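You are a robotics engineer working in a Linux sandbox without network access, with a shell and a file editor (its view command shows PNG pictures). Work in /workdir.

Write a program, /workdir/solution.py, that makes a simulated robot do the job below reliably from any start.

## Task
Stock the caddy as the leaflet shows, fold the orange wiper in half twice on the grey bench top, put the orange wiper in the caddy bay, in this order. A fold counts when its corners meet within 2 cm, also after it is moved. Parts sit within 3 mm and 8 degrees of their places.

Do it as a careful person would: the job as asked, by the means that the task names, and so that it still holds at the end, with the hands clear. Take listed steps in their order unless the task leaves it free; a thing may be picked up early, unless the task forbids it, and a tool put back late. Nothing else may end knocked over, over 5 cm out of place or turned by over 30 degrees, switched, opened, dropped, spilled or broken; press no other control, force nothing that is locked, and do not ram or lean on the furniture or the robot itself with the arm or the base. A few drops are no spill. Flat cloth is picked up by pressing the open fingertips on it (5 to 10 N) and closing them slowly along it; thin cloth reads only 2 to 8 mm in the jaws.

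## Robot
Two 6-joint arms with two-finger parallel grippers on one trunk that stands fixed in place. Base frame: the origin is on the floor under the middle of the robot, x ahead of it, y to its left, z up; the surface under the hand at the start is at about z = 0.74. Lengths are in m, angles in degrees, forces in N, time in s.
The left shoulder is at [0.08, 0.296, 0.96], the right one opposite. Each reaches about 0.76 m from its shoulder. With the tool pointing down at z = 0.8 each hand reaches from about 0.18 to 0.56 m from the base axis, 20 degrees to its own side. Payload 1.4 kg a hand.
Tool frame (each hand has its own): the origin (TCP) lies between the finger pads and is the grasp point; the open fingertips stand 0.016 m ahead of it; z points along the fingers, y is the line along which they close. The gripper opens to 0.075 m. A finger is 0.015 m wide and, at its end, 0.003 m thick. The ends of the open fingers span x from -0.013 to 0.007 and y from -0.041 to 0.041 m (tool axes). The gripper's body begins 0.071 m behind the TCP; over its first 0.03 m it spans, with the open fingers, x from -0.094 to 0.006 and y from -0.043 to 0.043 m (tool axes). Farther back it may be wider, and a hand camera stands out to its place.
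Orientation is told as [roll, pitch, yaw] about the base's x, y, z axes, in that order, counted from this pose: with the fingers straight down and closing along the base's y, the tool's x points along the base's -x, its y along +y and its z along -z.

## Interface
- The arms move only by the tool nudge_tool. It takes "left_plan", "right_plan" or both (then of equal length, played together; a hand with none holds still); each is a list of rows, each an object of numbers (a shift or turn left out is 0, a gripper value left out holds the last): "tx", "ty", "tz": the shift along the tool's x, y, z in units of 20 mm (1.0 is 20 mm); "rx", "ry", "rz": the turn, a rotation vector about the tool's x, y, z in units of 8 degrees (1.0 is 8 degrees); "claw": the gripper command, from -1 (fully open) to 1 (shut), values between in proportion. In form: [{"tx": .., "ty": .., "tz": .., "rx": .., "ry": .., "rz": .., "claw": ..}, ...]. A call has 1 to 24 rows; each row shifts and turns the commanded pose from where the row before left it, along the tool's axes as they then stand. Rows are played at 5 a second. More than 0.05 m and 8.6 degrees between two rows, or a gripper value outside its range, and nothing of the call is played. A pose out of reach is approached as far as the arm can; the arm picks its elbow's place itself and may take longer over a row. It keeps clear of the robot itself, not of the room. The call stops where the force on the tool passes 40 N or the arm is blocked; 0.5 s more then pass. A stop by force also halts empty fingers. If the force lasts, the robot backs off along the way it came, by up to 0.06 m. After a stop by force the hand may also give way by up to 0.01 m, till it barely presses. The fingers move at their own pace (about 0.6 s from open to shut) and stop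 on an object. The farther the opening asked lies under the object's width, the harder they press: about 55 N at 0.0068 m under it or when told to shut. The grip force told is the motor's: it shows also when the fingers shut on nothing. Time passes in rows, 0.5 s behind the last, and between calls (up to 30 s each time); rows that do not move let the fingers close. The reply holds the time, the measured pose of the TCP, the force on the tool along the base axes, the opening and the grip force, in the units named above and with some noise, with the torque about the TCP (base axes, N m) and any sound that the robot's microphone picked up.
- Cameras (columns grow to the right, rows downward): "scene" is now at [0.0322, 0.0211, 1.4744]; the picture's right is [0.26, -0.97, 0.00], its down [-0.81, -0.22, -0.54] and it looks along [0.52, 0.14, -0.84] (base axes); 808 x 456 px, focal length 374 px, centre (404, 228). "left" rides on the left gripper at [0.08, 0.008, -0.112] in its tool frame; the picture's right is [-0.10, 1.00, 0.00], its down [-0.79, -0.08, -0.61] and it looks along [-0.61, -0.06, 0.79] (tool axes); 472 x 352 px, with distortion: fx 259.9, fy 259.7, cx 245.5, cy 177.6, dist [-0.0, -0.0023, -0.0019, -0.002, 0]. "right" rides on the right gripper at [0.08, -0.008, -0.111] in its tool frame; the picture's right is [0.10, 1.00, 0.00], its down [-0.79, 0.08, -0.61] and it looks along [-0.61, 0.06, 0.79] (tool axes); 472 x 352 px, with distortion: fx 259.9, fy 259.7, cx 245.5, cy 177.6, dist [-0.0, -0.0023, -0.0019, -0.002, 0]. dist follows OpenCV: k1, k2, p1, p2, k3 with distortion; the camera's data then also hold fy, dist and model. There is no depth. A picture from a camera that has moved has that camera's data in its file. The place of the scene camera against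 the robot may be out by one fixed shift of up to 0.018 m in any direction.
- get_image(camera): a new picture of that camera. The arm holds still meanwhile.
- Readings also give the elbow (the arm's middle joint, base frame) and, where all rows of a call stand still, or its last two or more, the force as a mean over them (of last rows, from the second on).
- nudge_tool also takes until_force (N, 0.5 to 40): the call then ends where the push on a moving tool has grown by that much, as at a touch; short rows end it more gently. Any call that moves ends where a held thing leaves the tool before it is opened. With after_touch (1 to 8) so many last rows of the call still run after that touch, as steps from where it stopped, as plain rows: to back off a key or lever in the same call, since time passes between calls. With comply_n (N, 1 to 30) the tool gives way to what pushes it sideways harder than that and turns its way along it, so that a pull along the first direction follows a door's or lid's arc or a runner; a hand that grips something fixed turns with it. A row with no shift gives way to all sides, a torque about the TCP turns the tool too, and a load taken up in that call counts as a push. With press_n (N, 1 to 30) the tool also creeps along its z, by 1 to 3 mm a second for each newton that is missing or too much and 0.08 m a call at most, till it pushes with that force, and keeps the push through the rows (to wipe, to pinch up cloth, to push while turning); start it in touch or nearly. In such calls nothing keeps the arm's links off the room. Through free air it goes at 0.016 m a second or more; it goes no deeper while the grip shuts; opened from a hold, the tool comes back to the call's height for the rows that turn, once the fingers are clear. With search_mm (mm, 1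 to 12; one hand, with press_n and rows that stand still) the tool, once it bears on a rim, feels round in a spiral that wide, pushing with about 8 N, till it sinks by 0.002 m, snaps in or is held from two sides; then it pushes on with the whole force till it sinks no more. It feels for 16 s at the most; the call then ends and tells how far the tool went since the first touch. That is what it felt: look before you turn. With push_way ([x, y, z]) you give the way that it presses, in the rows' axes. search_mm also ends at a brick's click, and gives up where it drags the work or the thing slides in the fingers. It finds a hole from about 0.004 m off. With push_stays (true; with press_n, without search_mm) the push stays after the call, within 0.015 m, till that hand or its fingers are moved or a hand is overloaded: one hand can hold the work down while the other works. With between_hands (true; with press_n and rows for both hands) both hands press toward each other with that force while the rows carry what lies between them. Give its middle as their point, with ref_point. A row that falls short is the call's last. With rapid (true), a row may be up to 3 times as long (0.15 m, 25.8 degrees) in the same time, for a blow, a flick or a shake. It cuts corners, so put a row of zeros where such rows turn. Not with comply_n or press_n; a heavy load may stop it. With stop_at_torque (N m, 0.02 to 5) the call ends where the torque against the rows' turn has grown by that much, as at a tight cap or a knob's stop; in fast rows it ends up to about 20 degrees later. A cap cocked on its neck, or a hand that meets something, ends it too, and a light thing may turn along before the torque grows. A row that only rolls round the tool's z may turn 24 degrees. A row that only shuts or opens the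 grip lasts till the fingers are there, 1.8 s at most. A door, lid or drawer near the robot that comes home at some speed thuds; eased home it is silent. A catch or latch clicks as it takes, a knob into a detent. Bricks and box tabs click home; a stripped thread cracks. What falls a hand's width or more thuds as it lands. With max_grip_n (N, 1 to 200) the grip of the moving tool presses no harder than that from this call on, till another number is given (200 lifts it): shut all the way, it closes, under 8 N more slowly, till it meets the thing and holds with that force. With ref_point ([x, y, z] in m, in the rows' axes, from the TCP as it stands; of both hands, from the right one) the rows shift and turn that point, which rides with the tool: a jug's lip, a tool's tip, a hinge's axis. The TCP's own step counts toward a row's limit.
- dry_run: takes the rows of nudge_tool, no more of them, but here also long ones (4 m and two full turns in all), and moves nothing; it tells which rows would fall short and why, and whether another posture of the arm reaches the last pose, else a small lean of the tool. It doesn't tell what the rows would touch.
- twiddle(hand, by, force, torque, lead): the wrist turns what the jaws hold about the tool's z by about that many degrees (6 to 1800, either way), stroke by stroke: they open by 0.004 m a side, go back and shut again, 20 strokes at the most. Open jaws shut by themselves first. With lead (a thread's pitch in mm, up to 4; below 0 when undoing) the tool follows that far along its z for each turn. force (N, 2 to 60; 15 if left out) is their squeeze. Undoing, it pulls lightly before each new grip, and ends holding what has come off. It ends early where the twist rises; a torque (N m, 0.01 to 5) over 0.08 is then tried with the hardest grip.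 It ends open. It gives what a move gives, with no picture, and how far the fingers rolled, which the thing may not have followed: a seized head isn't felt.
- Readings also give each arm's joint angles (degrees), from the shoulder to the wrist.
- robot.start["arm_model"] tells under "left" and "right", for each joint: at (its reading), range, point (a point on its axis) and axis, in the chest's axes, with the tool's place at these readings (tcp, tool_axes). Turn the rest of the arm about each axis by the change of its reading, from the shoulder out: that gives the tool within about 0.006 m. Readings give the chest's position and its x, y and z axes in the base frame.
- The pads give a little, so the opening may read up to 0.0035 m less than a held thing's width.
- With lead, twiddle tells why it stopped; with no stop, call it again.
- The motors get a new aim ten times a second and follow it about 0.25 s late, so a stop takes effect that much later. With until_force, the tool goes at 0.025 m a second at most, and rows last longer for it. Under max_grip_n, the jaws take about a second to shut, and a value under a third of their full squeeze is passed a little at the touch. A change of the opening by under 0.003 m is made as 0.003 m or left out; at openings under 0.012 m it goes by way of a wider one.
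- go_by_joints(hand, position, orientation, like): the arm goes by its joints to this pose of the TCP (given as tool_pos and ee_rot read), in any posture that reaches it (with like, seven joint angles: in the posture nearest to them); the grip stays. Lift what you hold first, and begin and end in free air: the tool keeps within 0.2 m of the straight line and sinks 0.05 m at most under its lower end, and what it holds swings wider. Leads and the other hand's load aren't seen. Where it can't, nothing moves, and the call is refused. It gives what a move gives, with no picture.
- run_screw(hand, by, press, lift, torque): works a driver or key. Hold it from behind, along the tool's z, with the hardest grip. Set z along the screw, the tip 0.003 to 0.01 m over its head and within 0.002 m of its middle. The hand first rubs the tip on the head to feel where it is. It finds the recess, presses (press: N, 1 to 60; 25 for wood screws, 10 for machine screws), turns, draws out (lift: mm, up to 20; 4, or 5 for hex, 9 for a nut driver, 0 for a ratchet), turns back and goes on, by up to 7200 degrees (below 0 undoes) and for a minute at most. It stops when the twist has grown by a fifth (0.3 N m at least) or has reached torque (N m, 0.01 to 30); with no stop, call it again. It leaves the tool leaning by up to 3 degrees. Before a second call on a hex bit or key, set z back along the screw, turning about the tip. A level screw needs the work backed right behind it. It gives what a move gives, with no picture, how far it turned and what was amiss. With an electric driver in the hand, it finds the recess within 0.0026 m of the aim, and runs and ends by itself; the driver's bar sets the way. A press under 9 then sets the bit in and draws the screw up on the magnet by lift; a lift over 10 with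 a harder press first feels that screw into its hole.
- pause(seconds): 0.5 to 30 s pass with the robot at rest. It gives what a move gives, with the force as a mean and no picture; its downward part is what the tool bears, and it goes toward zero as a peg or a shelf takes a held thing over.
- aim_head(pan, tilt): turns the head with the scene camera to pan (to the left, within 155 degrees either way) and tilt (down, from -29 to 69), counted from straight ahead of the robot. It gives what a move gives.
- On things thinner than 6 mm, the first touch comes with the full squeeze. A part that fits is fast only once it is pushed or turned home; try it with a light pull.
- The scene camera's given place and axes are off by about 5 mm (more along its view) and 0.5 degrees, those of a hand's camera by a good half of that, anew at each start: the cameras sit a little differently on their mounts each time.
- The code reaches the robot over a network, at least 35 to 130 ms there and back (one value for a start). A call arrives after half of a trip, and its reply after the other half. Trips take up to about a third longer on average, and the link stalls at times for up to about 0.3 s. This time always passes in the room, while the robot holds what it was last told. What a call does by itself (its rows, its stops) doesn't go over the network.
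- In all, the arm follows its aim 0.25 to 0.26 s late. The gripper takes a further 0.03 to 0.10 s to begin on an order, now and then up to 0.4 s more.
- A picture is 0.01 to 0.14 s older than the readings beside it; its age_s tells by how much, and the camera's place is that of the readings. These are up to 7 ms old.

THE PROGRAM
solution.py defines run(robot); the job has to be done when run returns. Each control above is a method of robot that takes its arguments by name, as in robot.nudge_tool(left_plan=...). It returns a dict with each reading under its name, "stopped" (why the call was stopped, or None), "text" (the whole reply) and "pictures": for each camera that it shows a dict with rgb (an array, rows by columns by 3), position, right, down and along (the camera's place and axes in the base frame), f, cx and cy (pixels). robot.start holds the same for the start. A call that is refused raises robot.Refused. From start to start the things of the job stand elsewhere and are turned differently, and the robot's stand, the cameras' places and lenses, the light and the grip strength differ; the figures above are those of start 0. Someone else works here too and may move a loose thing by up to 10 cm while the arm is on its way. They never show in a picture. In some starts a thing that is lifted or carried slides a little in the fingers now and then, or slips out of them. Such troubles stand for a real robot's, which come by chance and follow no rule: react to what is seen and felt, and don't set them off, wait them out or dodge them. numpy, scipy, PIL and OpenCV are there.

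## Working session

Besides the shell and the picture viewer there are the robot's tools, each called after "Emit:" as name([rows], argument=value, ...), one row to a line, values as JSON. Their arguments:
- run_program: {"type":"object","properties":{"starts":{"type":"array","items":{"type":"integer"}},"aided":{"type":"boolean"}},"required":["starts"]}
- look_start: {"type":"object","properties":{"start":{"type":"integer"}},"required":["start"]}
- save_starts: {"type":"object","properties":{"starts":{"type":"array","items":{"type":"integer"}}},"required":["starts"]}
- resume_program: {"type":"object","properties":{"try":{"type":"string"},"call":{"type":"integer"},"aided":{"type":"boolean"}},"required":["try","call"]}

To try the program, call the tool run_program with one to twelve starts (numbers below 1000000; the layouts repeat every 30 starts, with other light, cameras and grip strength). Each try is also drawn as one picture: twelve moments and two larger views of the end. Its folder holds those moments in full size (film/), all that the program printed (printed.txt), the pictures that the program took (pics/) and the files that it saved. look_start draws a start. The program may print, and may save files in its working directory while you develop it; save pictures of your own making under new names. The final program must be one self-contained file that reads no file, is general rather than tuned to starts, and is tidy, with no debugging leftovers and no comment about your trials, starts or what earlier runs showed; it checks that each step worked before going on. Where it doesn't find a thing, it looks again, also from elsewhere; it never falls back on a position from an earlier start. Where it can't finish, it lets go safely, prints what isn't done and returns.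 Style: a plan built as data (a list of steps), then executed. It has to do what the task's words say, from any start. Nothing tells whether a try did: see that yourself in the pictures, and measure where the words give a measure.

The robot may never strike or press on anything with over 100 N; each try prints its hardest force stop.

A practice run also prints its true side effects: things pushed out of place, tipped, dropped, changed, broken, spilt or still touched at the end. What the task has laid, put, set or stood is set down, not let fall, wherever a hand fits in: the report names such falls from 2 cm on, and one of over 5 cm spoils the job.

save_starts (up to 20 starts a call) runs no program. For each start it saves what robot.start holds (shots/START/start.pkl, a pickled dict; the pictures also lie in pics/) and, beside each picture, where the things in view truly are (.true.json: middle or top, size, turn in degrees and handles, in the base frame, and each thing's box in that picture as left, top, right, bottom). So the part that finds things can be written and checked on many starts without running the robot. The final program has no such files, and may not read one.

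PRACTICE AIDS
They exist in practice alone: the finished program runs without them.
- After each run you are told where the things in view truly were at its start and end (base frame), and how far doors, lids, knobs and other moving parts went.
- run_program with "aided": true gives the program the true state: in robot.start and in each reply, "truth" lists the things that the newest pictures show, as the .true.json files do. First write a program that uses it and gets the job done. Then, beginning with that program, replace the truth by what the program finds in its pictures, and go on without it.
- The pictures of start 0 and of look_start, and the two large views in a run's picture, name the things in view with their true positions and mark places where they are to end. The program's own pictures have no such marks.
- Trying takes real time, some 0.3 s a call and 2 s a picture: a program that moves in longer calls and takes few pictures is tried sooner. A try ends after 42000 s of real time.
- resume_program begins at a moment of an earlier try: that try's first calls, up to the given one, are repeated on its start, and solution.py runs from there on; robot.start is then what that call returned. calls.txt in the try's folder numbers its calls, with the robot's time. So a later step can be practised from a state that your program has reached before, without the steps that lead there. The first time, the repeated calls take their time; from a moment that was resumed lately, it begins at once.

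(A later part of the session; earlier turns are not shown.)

View /workdir/view/v.png

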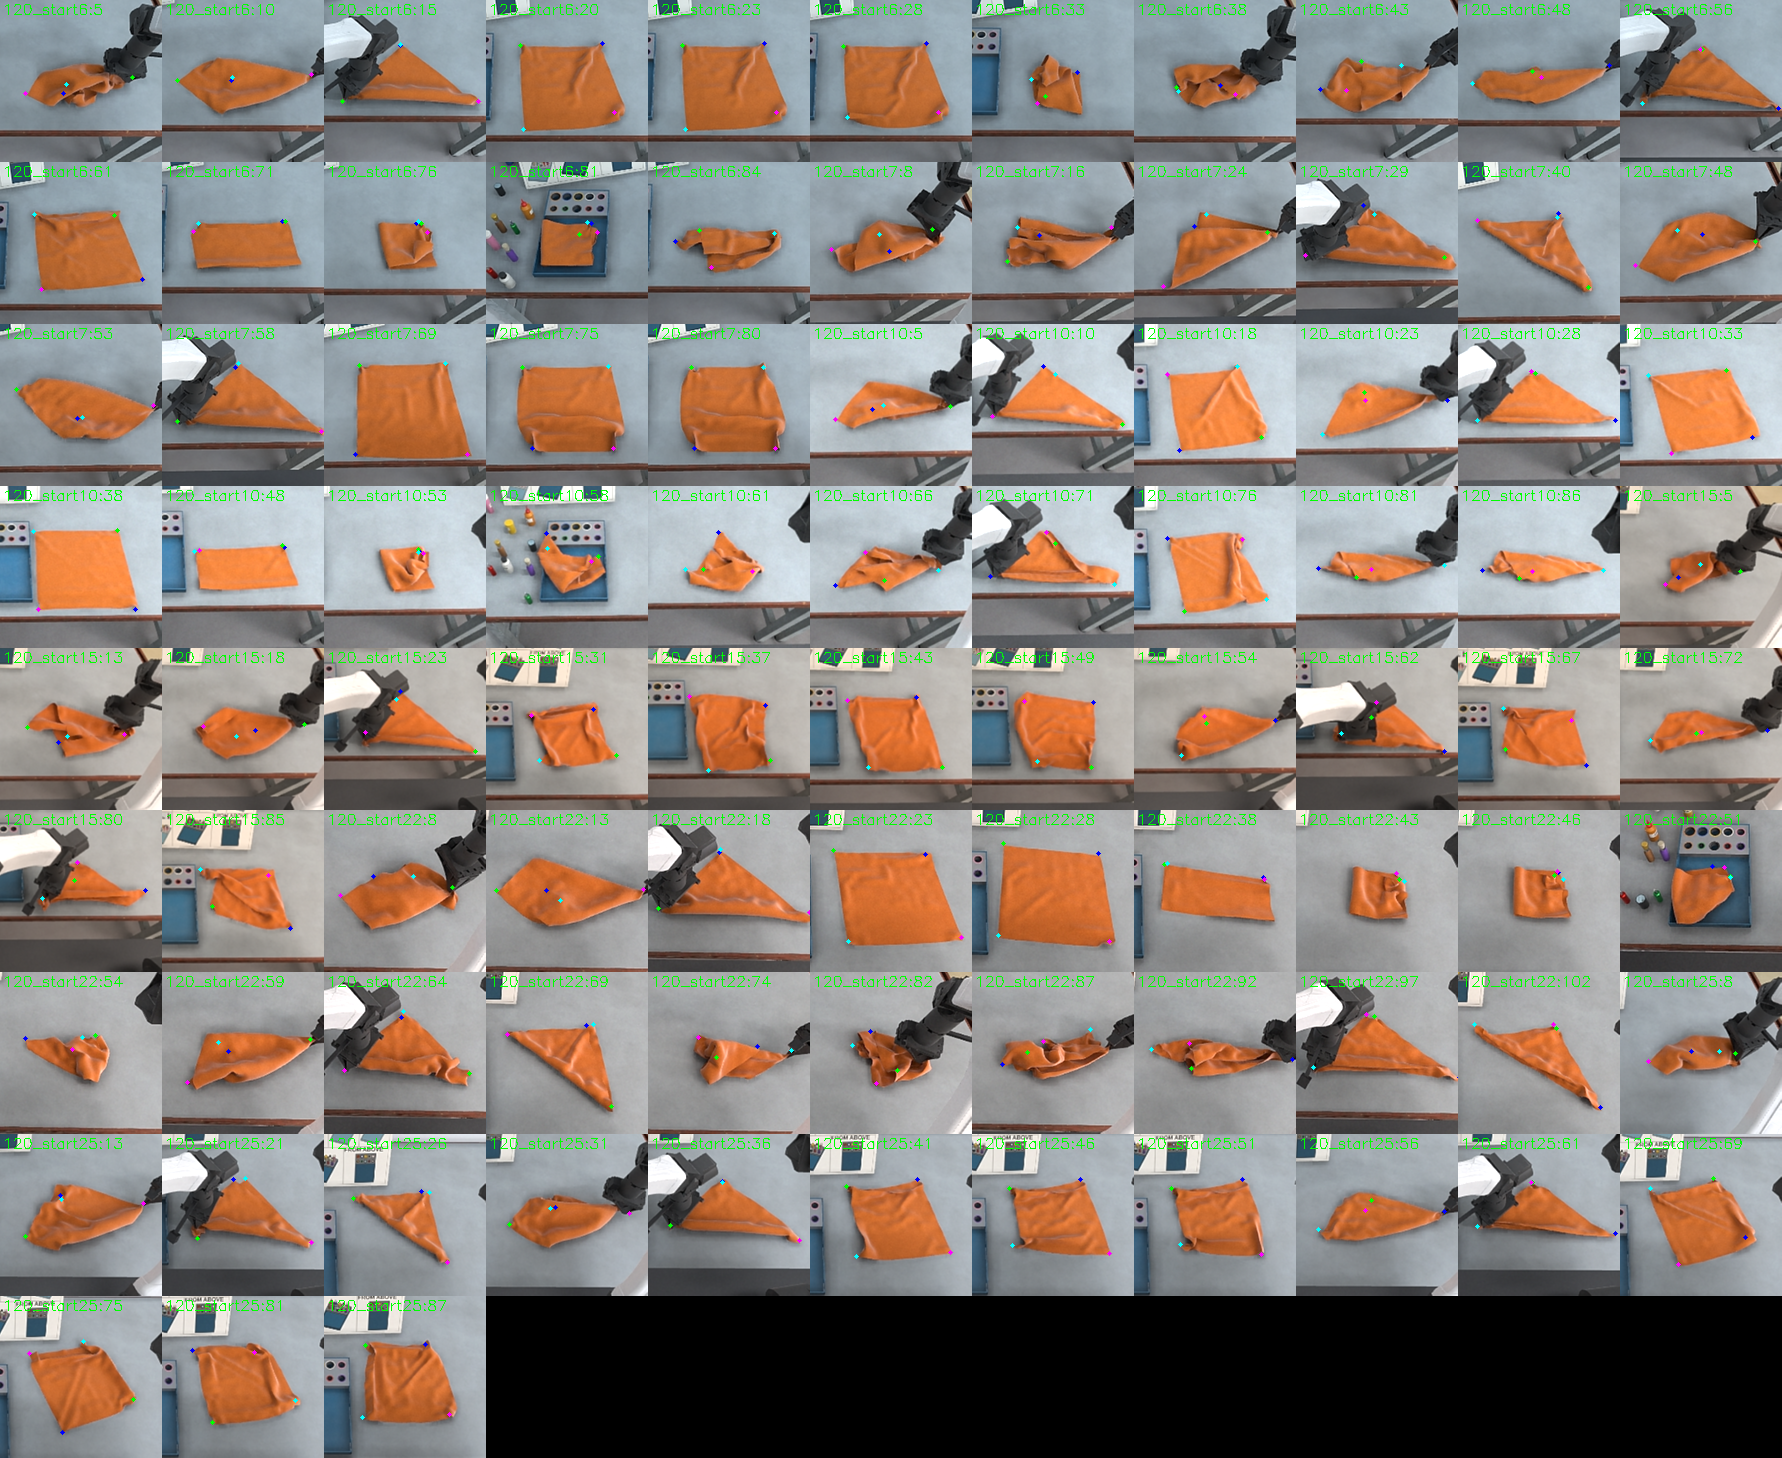

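```bash
cd /workdir/dev; python3 full.py 5 0.76 120_start0:33,34,60,61,65 120_start5:43,44,45,55,56 120_start2:77,78,79,80,81 120_start10:49,50,51,52,53 120_start22:39,40,41,42,43; grep -hE "fold1 err|strip err" ../runs/120_start{2,4,6,10,22}/log.txt | grep -E "strip|down|# fold2" | cut -c1-170; grep -hE "wiper (down|# fold2)|aims" ../runs/120_start{2,10}/log.txt | sed -E 's/array//g; s/sides.*//' | cut -c1-200
```

```text
[1281s c284 t538.5] down fold1 err [0.0301 0.0358] all 0.2922
[1298s c288 t548.0] strip errors (along, out) [([0.505, -0.364], [3.0, 6.0, 12.0]), ([0.487, -0.076], [-3.0, -2.0, 0.0])]
[1376s c302 t568.9] down fold1 err [0.0105 0.0175] all 0.0588
[1397s c306 t577.2] # fold2 fold1 err [0.0095 0.0136] all 0.0385
[394s c90 t171.9] strip errors (along, out) [([0.591, -0.344], [-1.0, -271.0, -4.0]), ([0.58, -0.063], [9.0, -289.0, 4.0])]
[434s c107 t199.0] strip errors (along, out) [([0.591, -0.344], [-5.0, 284.0, -2.0]), ([0.319, -0.364], [14.0, 288.0, 0.0])]
[488s c129 t227.7] down fold1 err [0.0216 0.0256] all 0.291
[503s c133 t238.1] strip errors (along, out) [([0.52, -0.355], [4.0, -7.0, 1.0]), ([0.504, -0.067], [-2.0, -4.0, -8.0])]
[539s c147 t259.4] down fold1 err [0.0083 0.0457] all 0.063
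[551s c151 t267.9] # fold2 fold1 err [0.0066 0.0224] all 0.0405
[1050s c256 t514.0] down fold1 err [0.0287 0.0246] all 0.2833
[1063s c260 t524.1] strip errors (along, out) [([0.51, -0.31], [-16.0, 4.0, 11.0]), ([0.473, -0.033], [-19.0, 33.0, 8.0])]
[1110s c274 t545.7] down fold1 err [0.0169 0.0279] all 0.05
[1126s c278 t554.2] # fold2 fold1 err [0.0425 0.0255] all 0.0443
[758s c179 t319.9] down fold1 err [0.021  0.0255] all 0.2941
[773s c183 t329.7] strip errors (along, out) [([0.497, -0.373], [1.0, 12.0, 5.0]), ([0.487, -0.094], [15.0, 5.0, 13.0])]
[809s c195 t348.3] down fold1 err [0.0086 0.0289] all 0.0432
[823s c199 t356.5] # fold2 fold1 err [0.0145 0.0185] all 0.0248
[577s c139 t270.4] down fold1 err [0.0284 0.0331] all 0.2893
[592s c143 t280.4] strip errors (along, out) [([0.481, -0.399], [-1.0, 13.0, -11.0]), ([0.524, -0.112], [10.0, -3.0, 0.0])]
[641s c158 t302.7] down fold1 err [0.016  0.0539] all 0.069
[653s c162 t311.2] # fold2 fold1 err [0.0153 0.0515] all 0.0592
[1279s c282 t538.5] aims {'left': ([ 0.4605, -0.0776,  0.75  ]), 'right': ([ 0.4859, -0.3505,  0.75  ])} {'left': ([ 0.4599, -0.0788,  0.7503]), 'right': ([ 0.4871, -0.3505,  0.7484])}
[1281s c284 t538.5] wiper down [[0.488, -0.366, 0.762], [0.509, -0.361, 0.741], [0.485, -0.08, 0.741], [0.462, -0.075, 0.768]] 0.5 0.773 
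[1375s c301 t568.9] aims {'right': ([ 0.454 , -0.3495,  0.754 ])} {'right': ([ 0.4555, -0.3494,  0.7536])}
[1376s c302 t568.9] wiper down [[0.508, -0.361, 0.751], [0.511, -0.362, 0.741], [0.493, -0.325, 0.783], [0.487, -0.329, 0.767]] 0.24 0.796 
[1397s c306 t577.2] wiper # fold2 [[0.509, -0.361, 0.75], [0.512, -0.362, 0.741], [0.5, -0.35, 0.772], [0.506, -0.36, 0.779]] 0.24 0.789 
[757s c177 t319.9] aims {'left': ([ 0.4692, -0.0888,  0.75  ]), 'right': ([ 0.4852, -0.3579,  0.75  ])} {'left': ([ 0.47  , -0.0938,  0.7553]), 'right': ([ 0.4845, -0.3575,  0.7474])}
[758s c179 t319.9] wiper down [[0.485, -0.374, 0.745], [0.504, -0.37, 0.753], [0.491, -0.08, 0.741], [0.471, -0.093, 0.75]] 0.49 0.765 
[809s c194 t348.3] aims {'right': ([ 0.4508, -0.3593,  0.754 ])} {'right': ([ 0.4503, -0.3594,  0.7527])}
[809s c195 t348.3] wiper down [[0.504, -0.375, 0.743], [0.512, -0.372, 0.742], [0.495, -0.352, 0.746], [0.486, -0.357, 0.773]] 0.24 0.781 
[823s c199 t356.5] wiper # fold2 [[0.504, -0.374, 0.745], [0.511, -0.371, 0.747], [0.495, -0.365, 0.754], [0.497, -0.386, 0.741]] 0.26 0.781 
```

View /workdir/view/v.png

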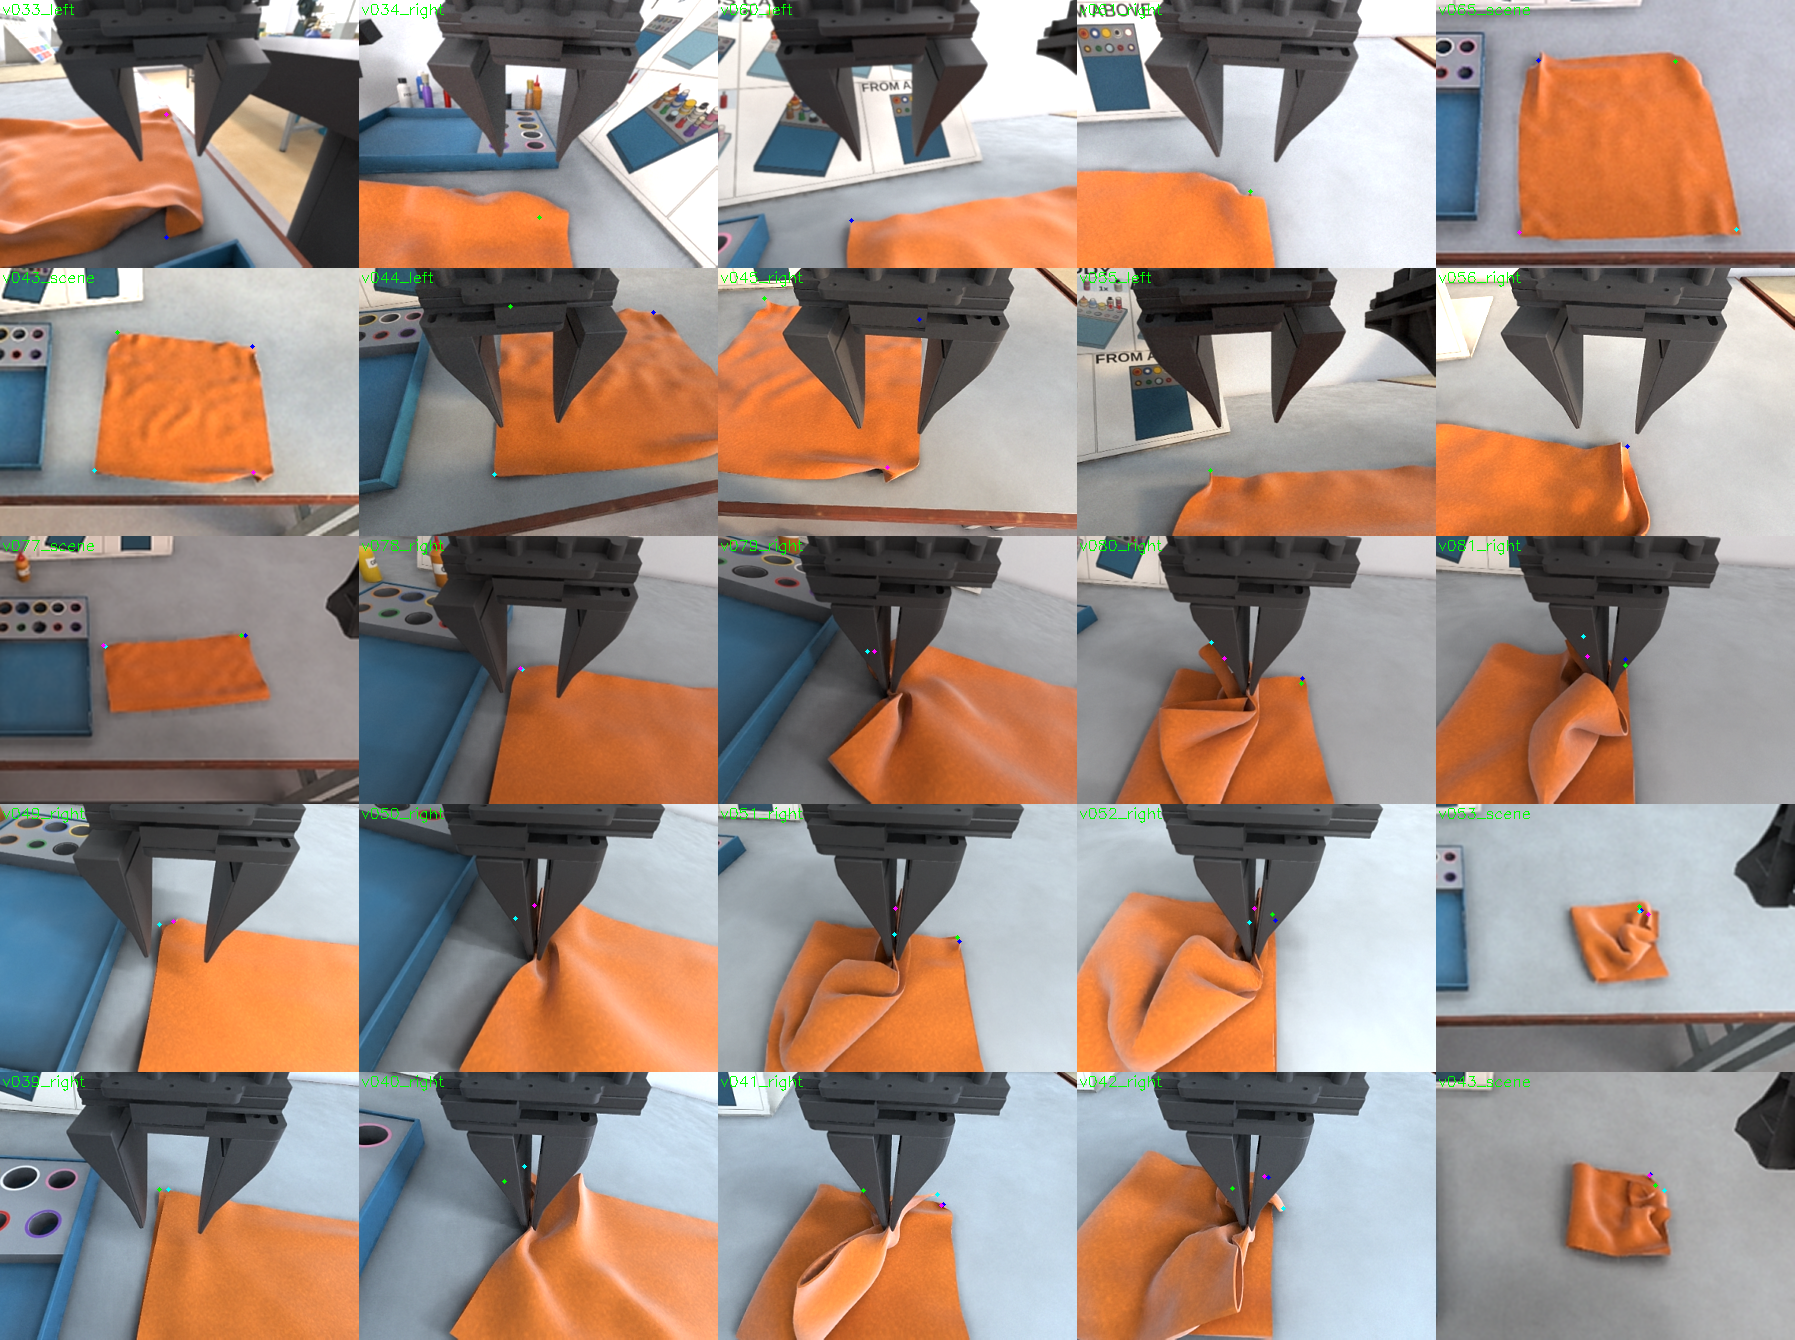

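```bash
cd /workdir/dev; python3 full.py 6 0.64 120_start0:39,40,41,42,46,47 120_start1:41,42,43,44,48,49 120_start1:78,79,80,81,53,54 120_start4:19,20,21,22,26,27 120_start4:31,32 120_start5:31,32 120_start0:51,52
```

```text
(no output)
```

View /workdir/view/v.png

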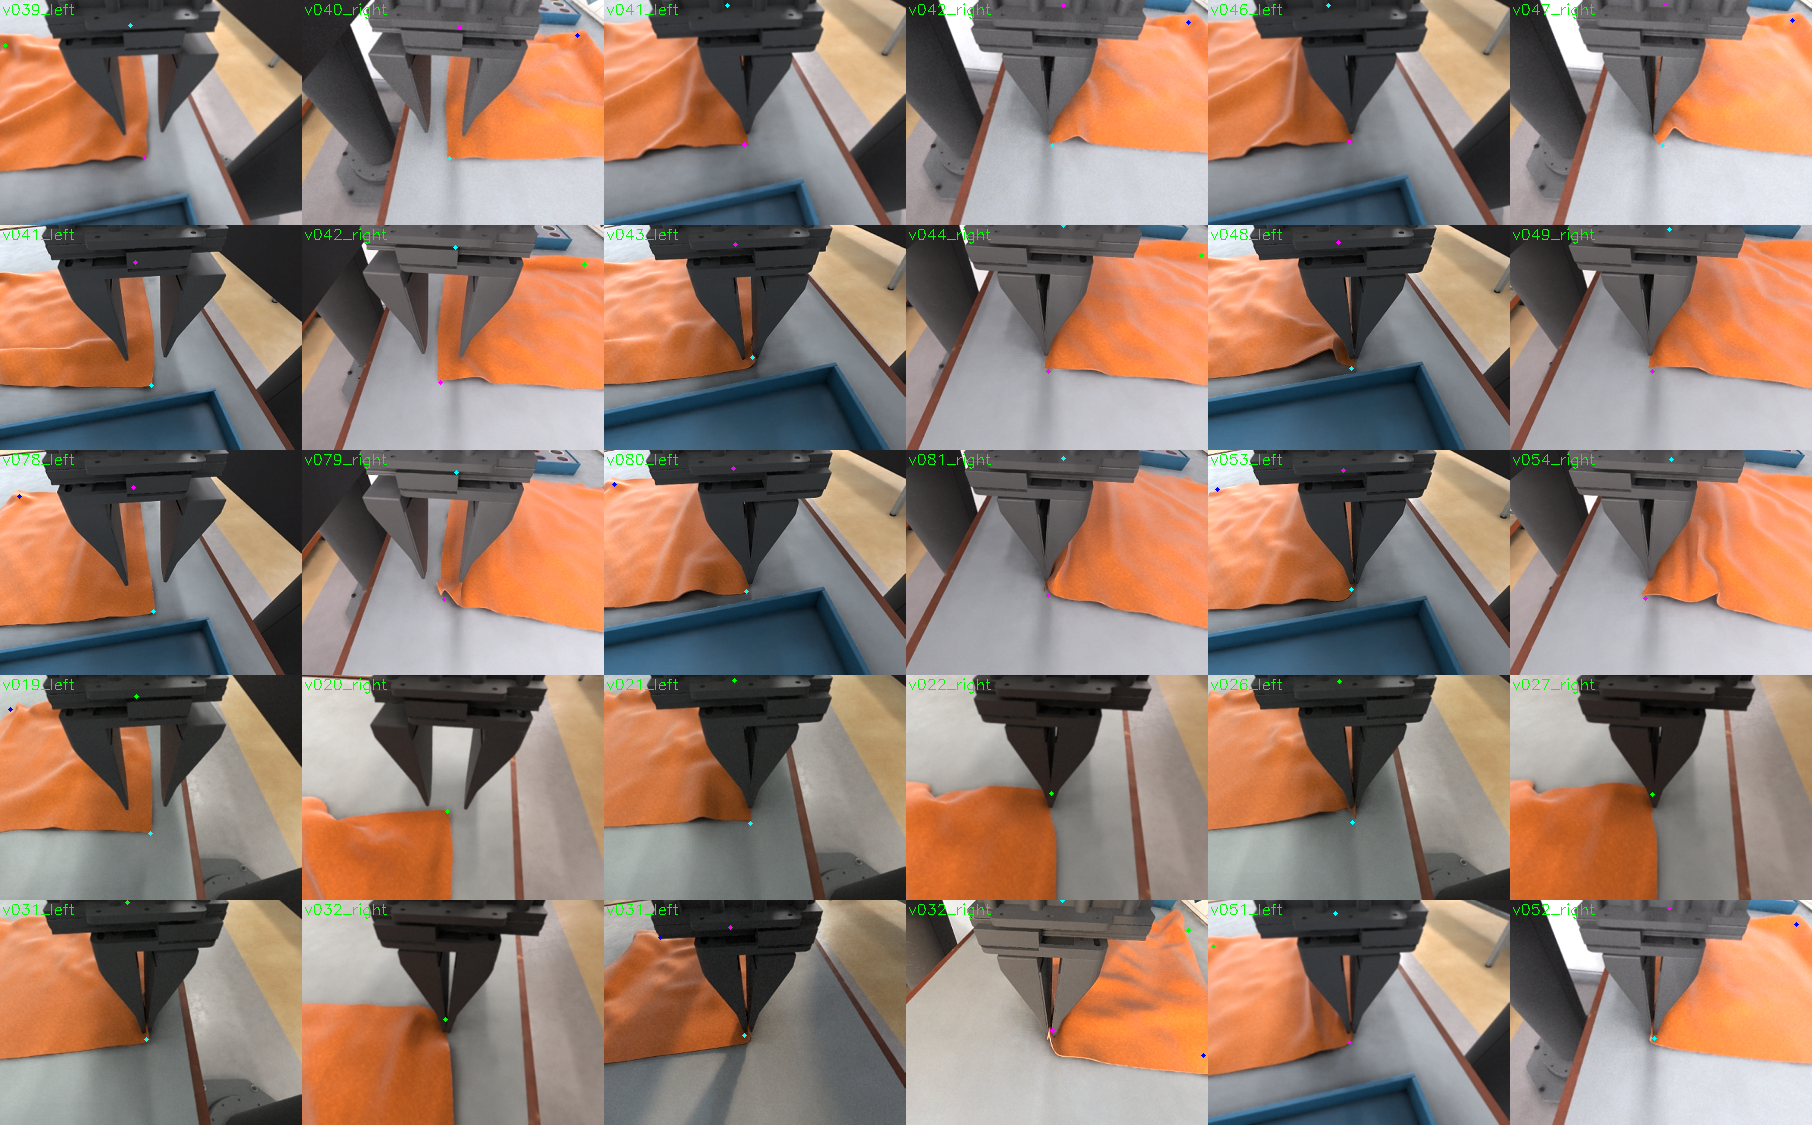

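```bash
cd /workdir/dev; python3 - <<'E'
p='src/62_handling.py'; s=open(p).read()
s=s.replace('''    misses = touch_down(rig, {hand: hold.pose() for hand, hold in holds.items()}, weights)
    for until, push in ((0.014, 3.3), (0.0, 1.6)):
''','''    misses = touch_down(rig, {hand: hold.pose() for hand, hold in holds.items()}, weights)
    for until, push in ((0.014, 3.3), (SHUT, 1.6)):
''')
s=s.replace('''            ways = {hand: [shifted(hold.pose(each), misses[hand]) for each in openings[hand]] for hand, hold in holds.items()}
''','''            ways = {hand: [shifted(hold.pose(each), misses[hand]) if hold.pinch.drift.any() else hold.pose() for each in openings[hand]]
                    for hand, hold in holds.items()}
''')
s=s.replace("lift_off(rig, weights, opening=0.0)","lift_off(rig, weights, opening=SHUT)").replace("PLY = 0.002\n","SHUT = 0.0\n")
open(p,'w').write(s)
p='src/66_folding.py'; s=open(p).read()
s=s.replace("rise=plies * PLY - 0.0005","rise=0.0016 * plies - 0.0008").replace("(0 * UP, 5.5)","(0 * UP, 6.0)")
open(p,'w').write(s)
E
cat > c52.py <<'E'
def run(robot):
    global SHUT
    rig,caddy=dev_setup(robot,park=False); room=dev_room(caddy); rig.look('scene'); room=dev_room(caddy)
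    for k,w in enumerate((0.003,0.002,0.001,0.0)):
        o=survey(rig,'start'); side=Hem.toward(o,-90 if k%2 else 180)
        place=side.middle+(0.07 if k<2 else -0.07)*side.along+0.014*side.inward
        SHUT=w
        holds=choose_holds(room,{'right':[Pinch(place,side.along)]},rig.arms['left'].balls); hover_over(rig,room,holds,0.03)
        try: close_on(rig,holds)
        except Trouble as e: dbg('TROUBLE',e)
        rig.shift({'right':0.06*UP}); rig.look('right'); dbg('held',w,rig.arms['right'].opening,_D.last['right_grip_force']); W('held')
        rig.shift({'right':-0.075*UP}); let_go(rig,room,['right'])
    SHUT=0.0
    o=survey(rig,'start'); near=Hem.toward(o,180)
    draw_back(rig,room,near,hem_holds(room,near,[squaring(room,near)])); park(rig,room); survey(rig,'end')
E
python3 build.py c52.py 4
```

```text
(no output)
```

Emit:
resume_program(try="120_start4", call=73, aided=true)

```text
start 4: the program ran to its end; ended at 161 s after 13 calls; force stops 0; side effects: press wiper is still touched; picture: runs/121_start4/film.png
truly, at the start (base frame, m): oil bottle middle [0.644, 0.328, 0.784], turned 156.0 degrees; spirit bottle middle [0.38, 0.391, 0.778], turned 57.0 degrees; grease pot middle [0.551, 0.257, 0.764], turned 90.0 degrees; polish bottle middle [0.31, 0.408, 0.774], turned 50.0 degrees; swab tube middle [0.603, 0.235, 0.78], turned -153.0 degrees; brass brush middle [0.478, 0.303, 0.781], turned -66.0 degrees; go gauge middle [0.411, 0.321, 0.773], turned -60.0 degrees; loupe middle [0.293, 0.254, 0.761], turned 95.0 degrees; no-go gauge middle [0.303, 0.348, 0.773], turned -78.0 degrees; bristle brush middle [0.462, 0.245, 0.781], turned -114.0 degrees; orange wiper middle [0.481, -0.258, 0.769], its own corners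 [[0.482, -0.264, 0.741], [0.432, -0.335, 0.745], [0.512, -0.3, 0.741], [0.541, -0.16, 0.742]], 18% lying open; grey bench top top [0.598, -0.11, 0.74], turned -90.0 degrees; caddy bay top [0.398, 0.105, 0.744], turned -90.0 degrees; care caddy middle [0.448, 0.105, 0.752], turned -90.0 degrees
truly, at the end (base frame, m): oil bottle middle [0.644, 0.328, 0.784], turned 156.0 degrees; spirit bottle middle [0.38, 0.391, 0.778], turned 57.0 degrees; grease pot middle [0.551, 0.257, 0.764], turned 90.0 degrees; polish bottle middle [0.31, 0.408, 0.774], turned 50.0 degrees; swab tube middle [0.603, 0.235, 0.78], turned -153.0 degrees; brass brush middle [0.478, 0.303, 0.781], turned -66.0 degrees; go gauge middle [0.411, 0.321, 0.773], turned -60.0 degrees; loupe middle [0.293, 0.254, 0.761], turned 95.0 degrees; no-go gauge middle [0.303, 0.348, 0.773], turned -78.0 degrees; bristle brush middle [0.462, 0.245, 0.781], turned -114.0 degrees; orange wiper middle [0.436, -0.22, 0.759], its own corners [[0.583, -0.349, 0.744], [0.309, -0.279, 0.768], [0.276, -0.114, 0.741], [0.567, -0.063, 0.742]], 79% lying open; grey bench top top [0.598, -0.11, 0.74], turned -90.0 degrees; caddy bay top [0.398, 0.105, 0.744], turned -90.0 degrees; care caddy middle [0.448, 0.105, 0.752], turned -90.0 degrees
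```

```bash
cd /workdir/dev; ./L.sh 1 'held|closed \[' | cut -c1-150; python3 full.py 5 0.7 121:2,5,8,11,3,6,9,12,15,16,17
```

```text
== 121_start4
c10 wiper closed [[0.591, -0.344, 0.741], [0.316, -0.346, 0.747], [0.285, -0.086, 0.741], [0.58, -0.063, 0.745]] 0.88 0.764 
c11 closed [0.0031]
 rig.shift({'right':0.06*UP}); rig.look('right'); dbg('held',w,rig.arms['right'].opening,_D.last['right_grip_force']); W('held')
KeyError: 'right_grip_force'
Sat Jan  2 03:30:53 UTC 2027
```

View /workdir/view/v.png

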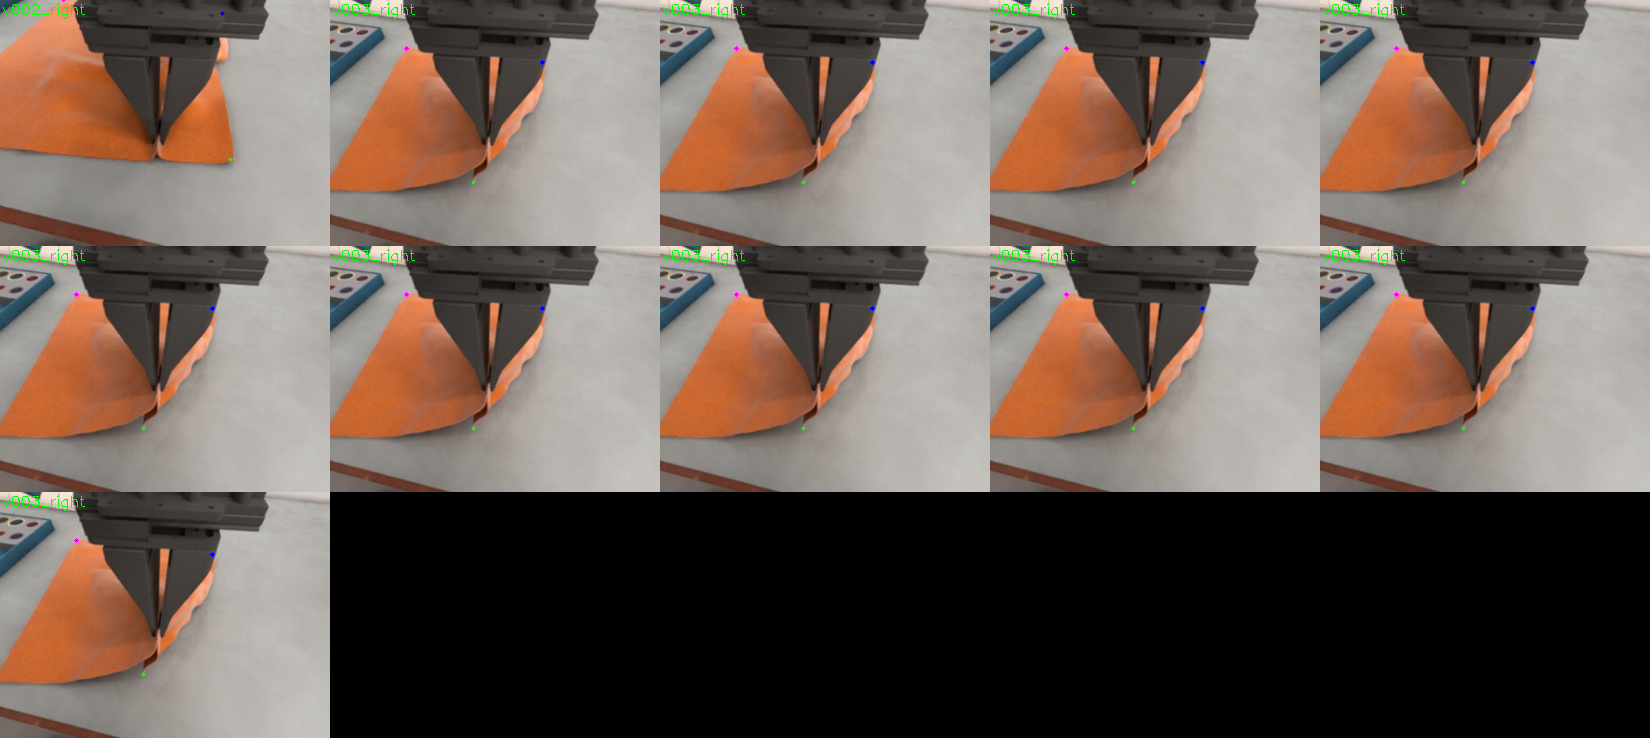

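```bash
cd /workdir/dev; sed -i "s/rig.shift({'right':0.06\*UP}); rig.look('right'); dbg('held',w,rig.arms\['right'\].opening,_D.last\['right_grip_force'\])/rig.shift({'right':0.06*UP}); dbg('held',w,rig.arms['right'].opening,_D.last['right_grip_force']); rig.look('right')/; s/(0.003,0.002,0.001,0.0)/(0.0038,0.0028,0.002,0.0)/" c52.py; grep held c52.py; python3 build.py c52.py 4
```

```text
        rig.shift({'right':0.06*UP}); dbg('held',w,rig.arms['right'].opening,_D.last['right_grip_force']); rig.look('right'); W('held')
```

Emit:
resume_program(try="120_start4", call=73, aided=true)

```text
start 4: the program ran to its end; ended at 262 s after 74 calls; force stops 0; side effects: press wiper is still touched; picture: runs/122_start4/film.png
truly, at the start (base frame, m): oil bottle middle [0.644, 0.328, 0.784], turned 156.0 degrees; spirit bottle middle [0.38, 0.391, 0.778], turned 57.0 degrees; grease pot middle [0.551, 0.257, 0.764], turned 90.0 degrees; polish bottle middle [0.31, 0.408, 0.774], turned 50.0 degrees; swab tube middle [0.603, 0.235, 0.78], turned -153.0 degrees; brass brush middle [0.478, 0.303, 0.781], turned -66.0 degrees; go gauge middle [0.411, 0.321, 0.773], turned -60.0 degrees; loupe middle [0.293, 0.254, 0.761], turned 95.0 degrees; no-go gauge middle [0.303, 0.348, 0.773], turned -78.0 degrees; bristle brush middle [0.462, 0.245, 0.781], turned -114.0 degrees; orange wiper middle [0.481, -0.258, 0.769], its own corners [[0.482, -0.264, 0.741], [0.432, -0.335, 0.745], [0.512, -0.3, 0.741], [0.541, -0.16, 0.742]], 18% lying open; grey bench top top [0.598, -0.11, 0.74], turned -90.0 degrees; caddy bay top [0.398, 0.105, 0.744], turned -90.0 degrees; care caddy middle [0.448, 0.105, 0.752], turned -90.0 degrees
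truly, at the end (base frame, m): oil bottle middle [0.644, 0.328, 0.784], turned 156.0 degrees; spirit bottle middle [0.38, 0.391, 0.778], turned 57.0 degrees; grease pot middle [0.551, 0.257, 0.764], turned 90.0 degrees; polish bottle middle [0.31, 0.408, 0.774], turned 50.0 degrees; swab tube middle [0.603, 0.235, 0.78], turned -153.0 degrees; brass brush middle [0.478, 0.303, 0.781], turned -66.0 degrees; go gauge middle [0.411, 0.321, 0.773], turned -60.0 degrees; no-go gauge middle [0.303, 0.348, 0.773], turned -78.0 degrees; bristle brush middle [0.462, 0.245, 0.781], turned -114.0 degrees; orange wiper middle [0.423, -0.22, 0.747], its own corners [[0.549, -0.355, 0.745], [0.322, -0.286, 0.741], [0.276, -0.123, 0.755], [0.535, -0.067, 0.743]], 73% lying open; grey bench top top [0.598, -0.11, 0.74], turned -90.0 degrees; care caddy middle [0.448, 0.105, 0.752], turned -90.0 degrees
```

```bash
cd /workdir/dev; ./L.sh 1 'held|closed \[|# end' | cut -c1-150; python3 full.py 4 0.7 122:3,6,9,12,4,7,10,13,16,17,18
```

```text
== 122_start4
c10 wiper closed [[0.591, -0.344, 0.741], [0.316, -0.344, 0.752], [0.285, -0.086, 0.741], [0.58, -0.063, 0.745]] 0.88 0.761 
c11 closed [0.0044]
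c12 held 0.0038 0.0035 0.8
c13 wiper held [[0.58, -0.35, 0.744], [0.311, -0.297, 0.776], [0.273, -0.116, 0.741], [0.565, -0.063, 0.742]] 0.78 0.84 
c26 wiper closed [[0.56, -0.355, 0.747], [0.322, -0.284, 0.741], [0.273, -0.117, 0.741], [0.565, -0.063, 0.742]] 0.79 0.768 
c27 closed [0.0029]
c28 held 0.0028 0.0029 2.2
c29 wiper held [[0.516, -0.357, 0.779], [0.334, -0.293, 0.741], [0.274, -0.117, 0.741], [0.569, -0.08, 0.741]] 0.74 0.83 
c40 wiper closed [[0.547, -0.357, 0.741], [0.334, -0.293, 0.741], [0.277, -0.135, 0.741], [0.567, -0.078, 0.742]] 0.76 0.766 
c41 closed [0.0024]
c42 held 0.002 0.0024 19.6
c43 wiper held [[0.549, -0.355, 0.744], [0.322, -0.286, 0.741], [0.28, -0.145, 0.813], [0.535, -0.067, 0.743]] 0.72 0.842 
c54 wiper closed [[0.549, -0.355, 0.745], [0.323, -0.286, 0.741], [0.275, -0.13, 0.742], [0.535, -0.067, 0.743]] 0.72 0.771 
c55 closed [0.0]
c55 TROUBLE the fingers did not catch the wiper
c56 held 0.0 0.0 39.5
c57 wiper held [[0.549, -0.355, 0.745], [0.323, -0.286, 0.741], [0.275, -0.13, 0.742], [0.535, -0.067, 0.743]] 0.72 0.771 
c73 wiper closed [[0.549, -0.355, 0.745], [0.322, -0.286, 0.741], [0.283, -0.126, 0.74], [0.535, -0.067, 0.743]] 0.72 0.767 
c74 closed [0.0099, 0.0]
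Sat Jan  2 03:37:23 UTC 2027
```

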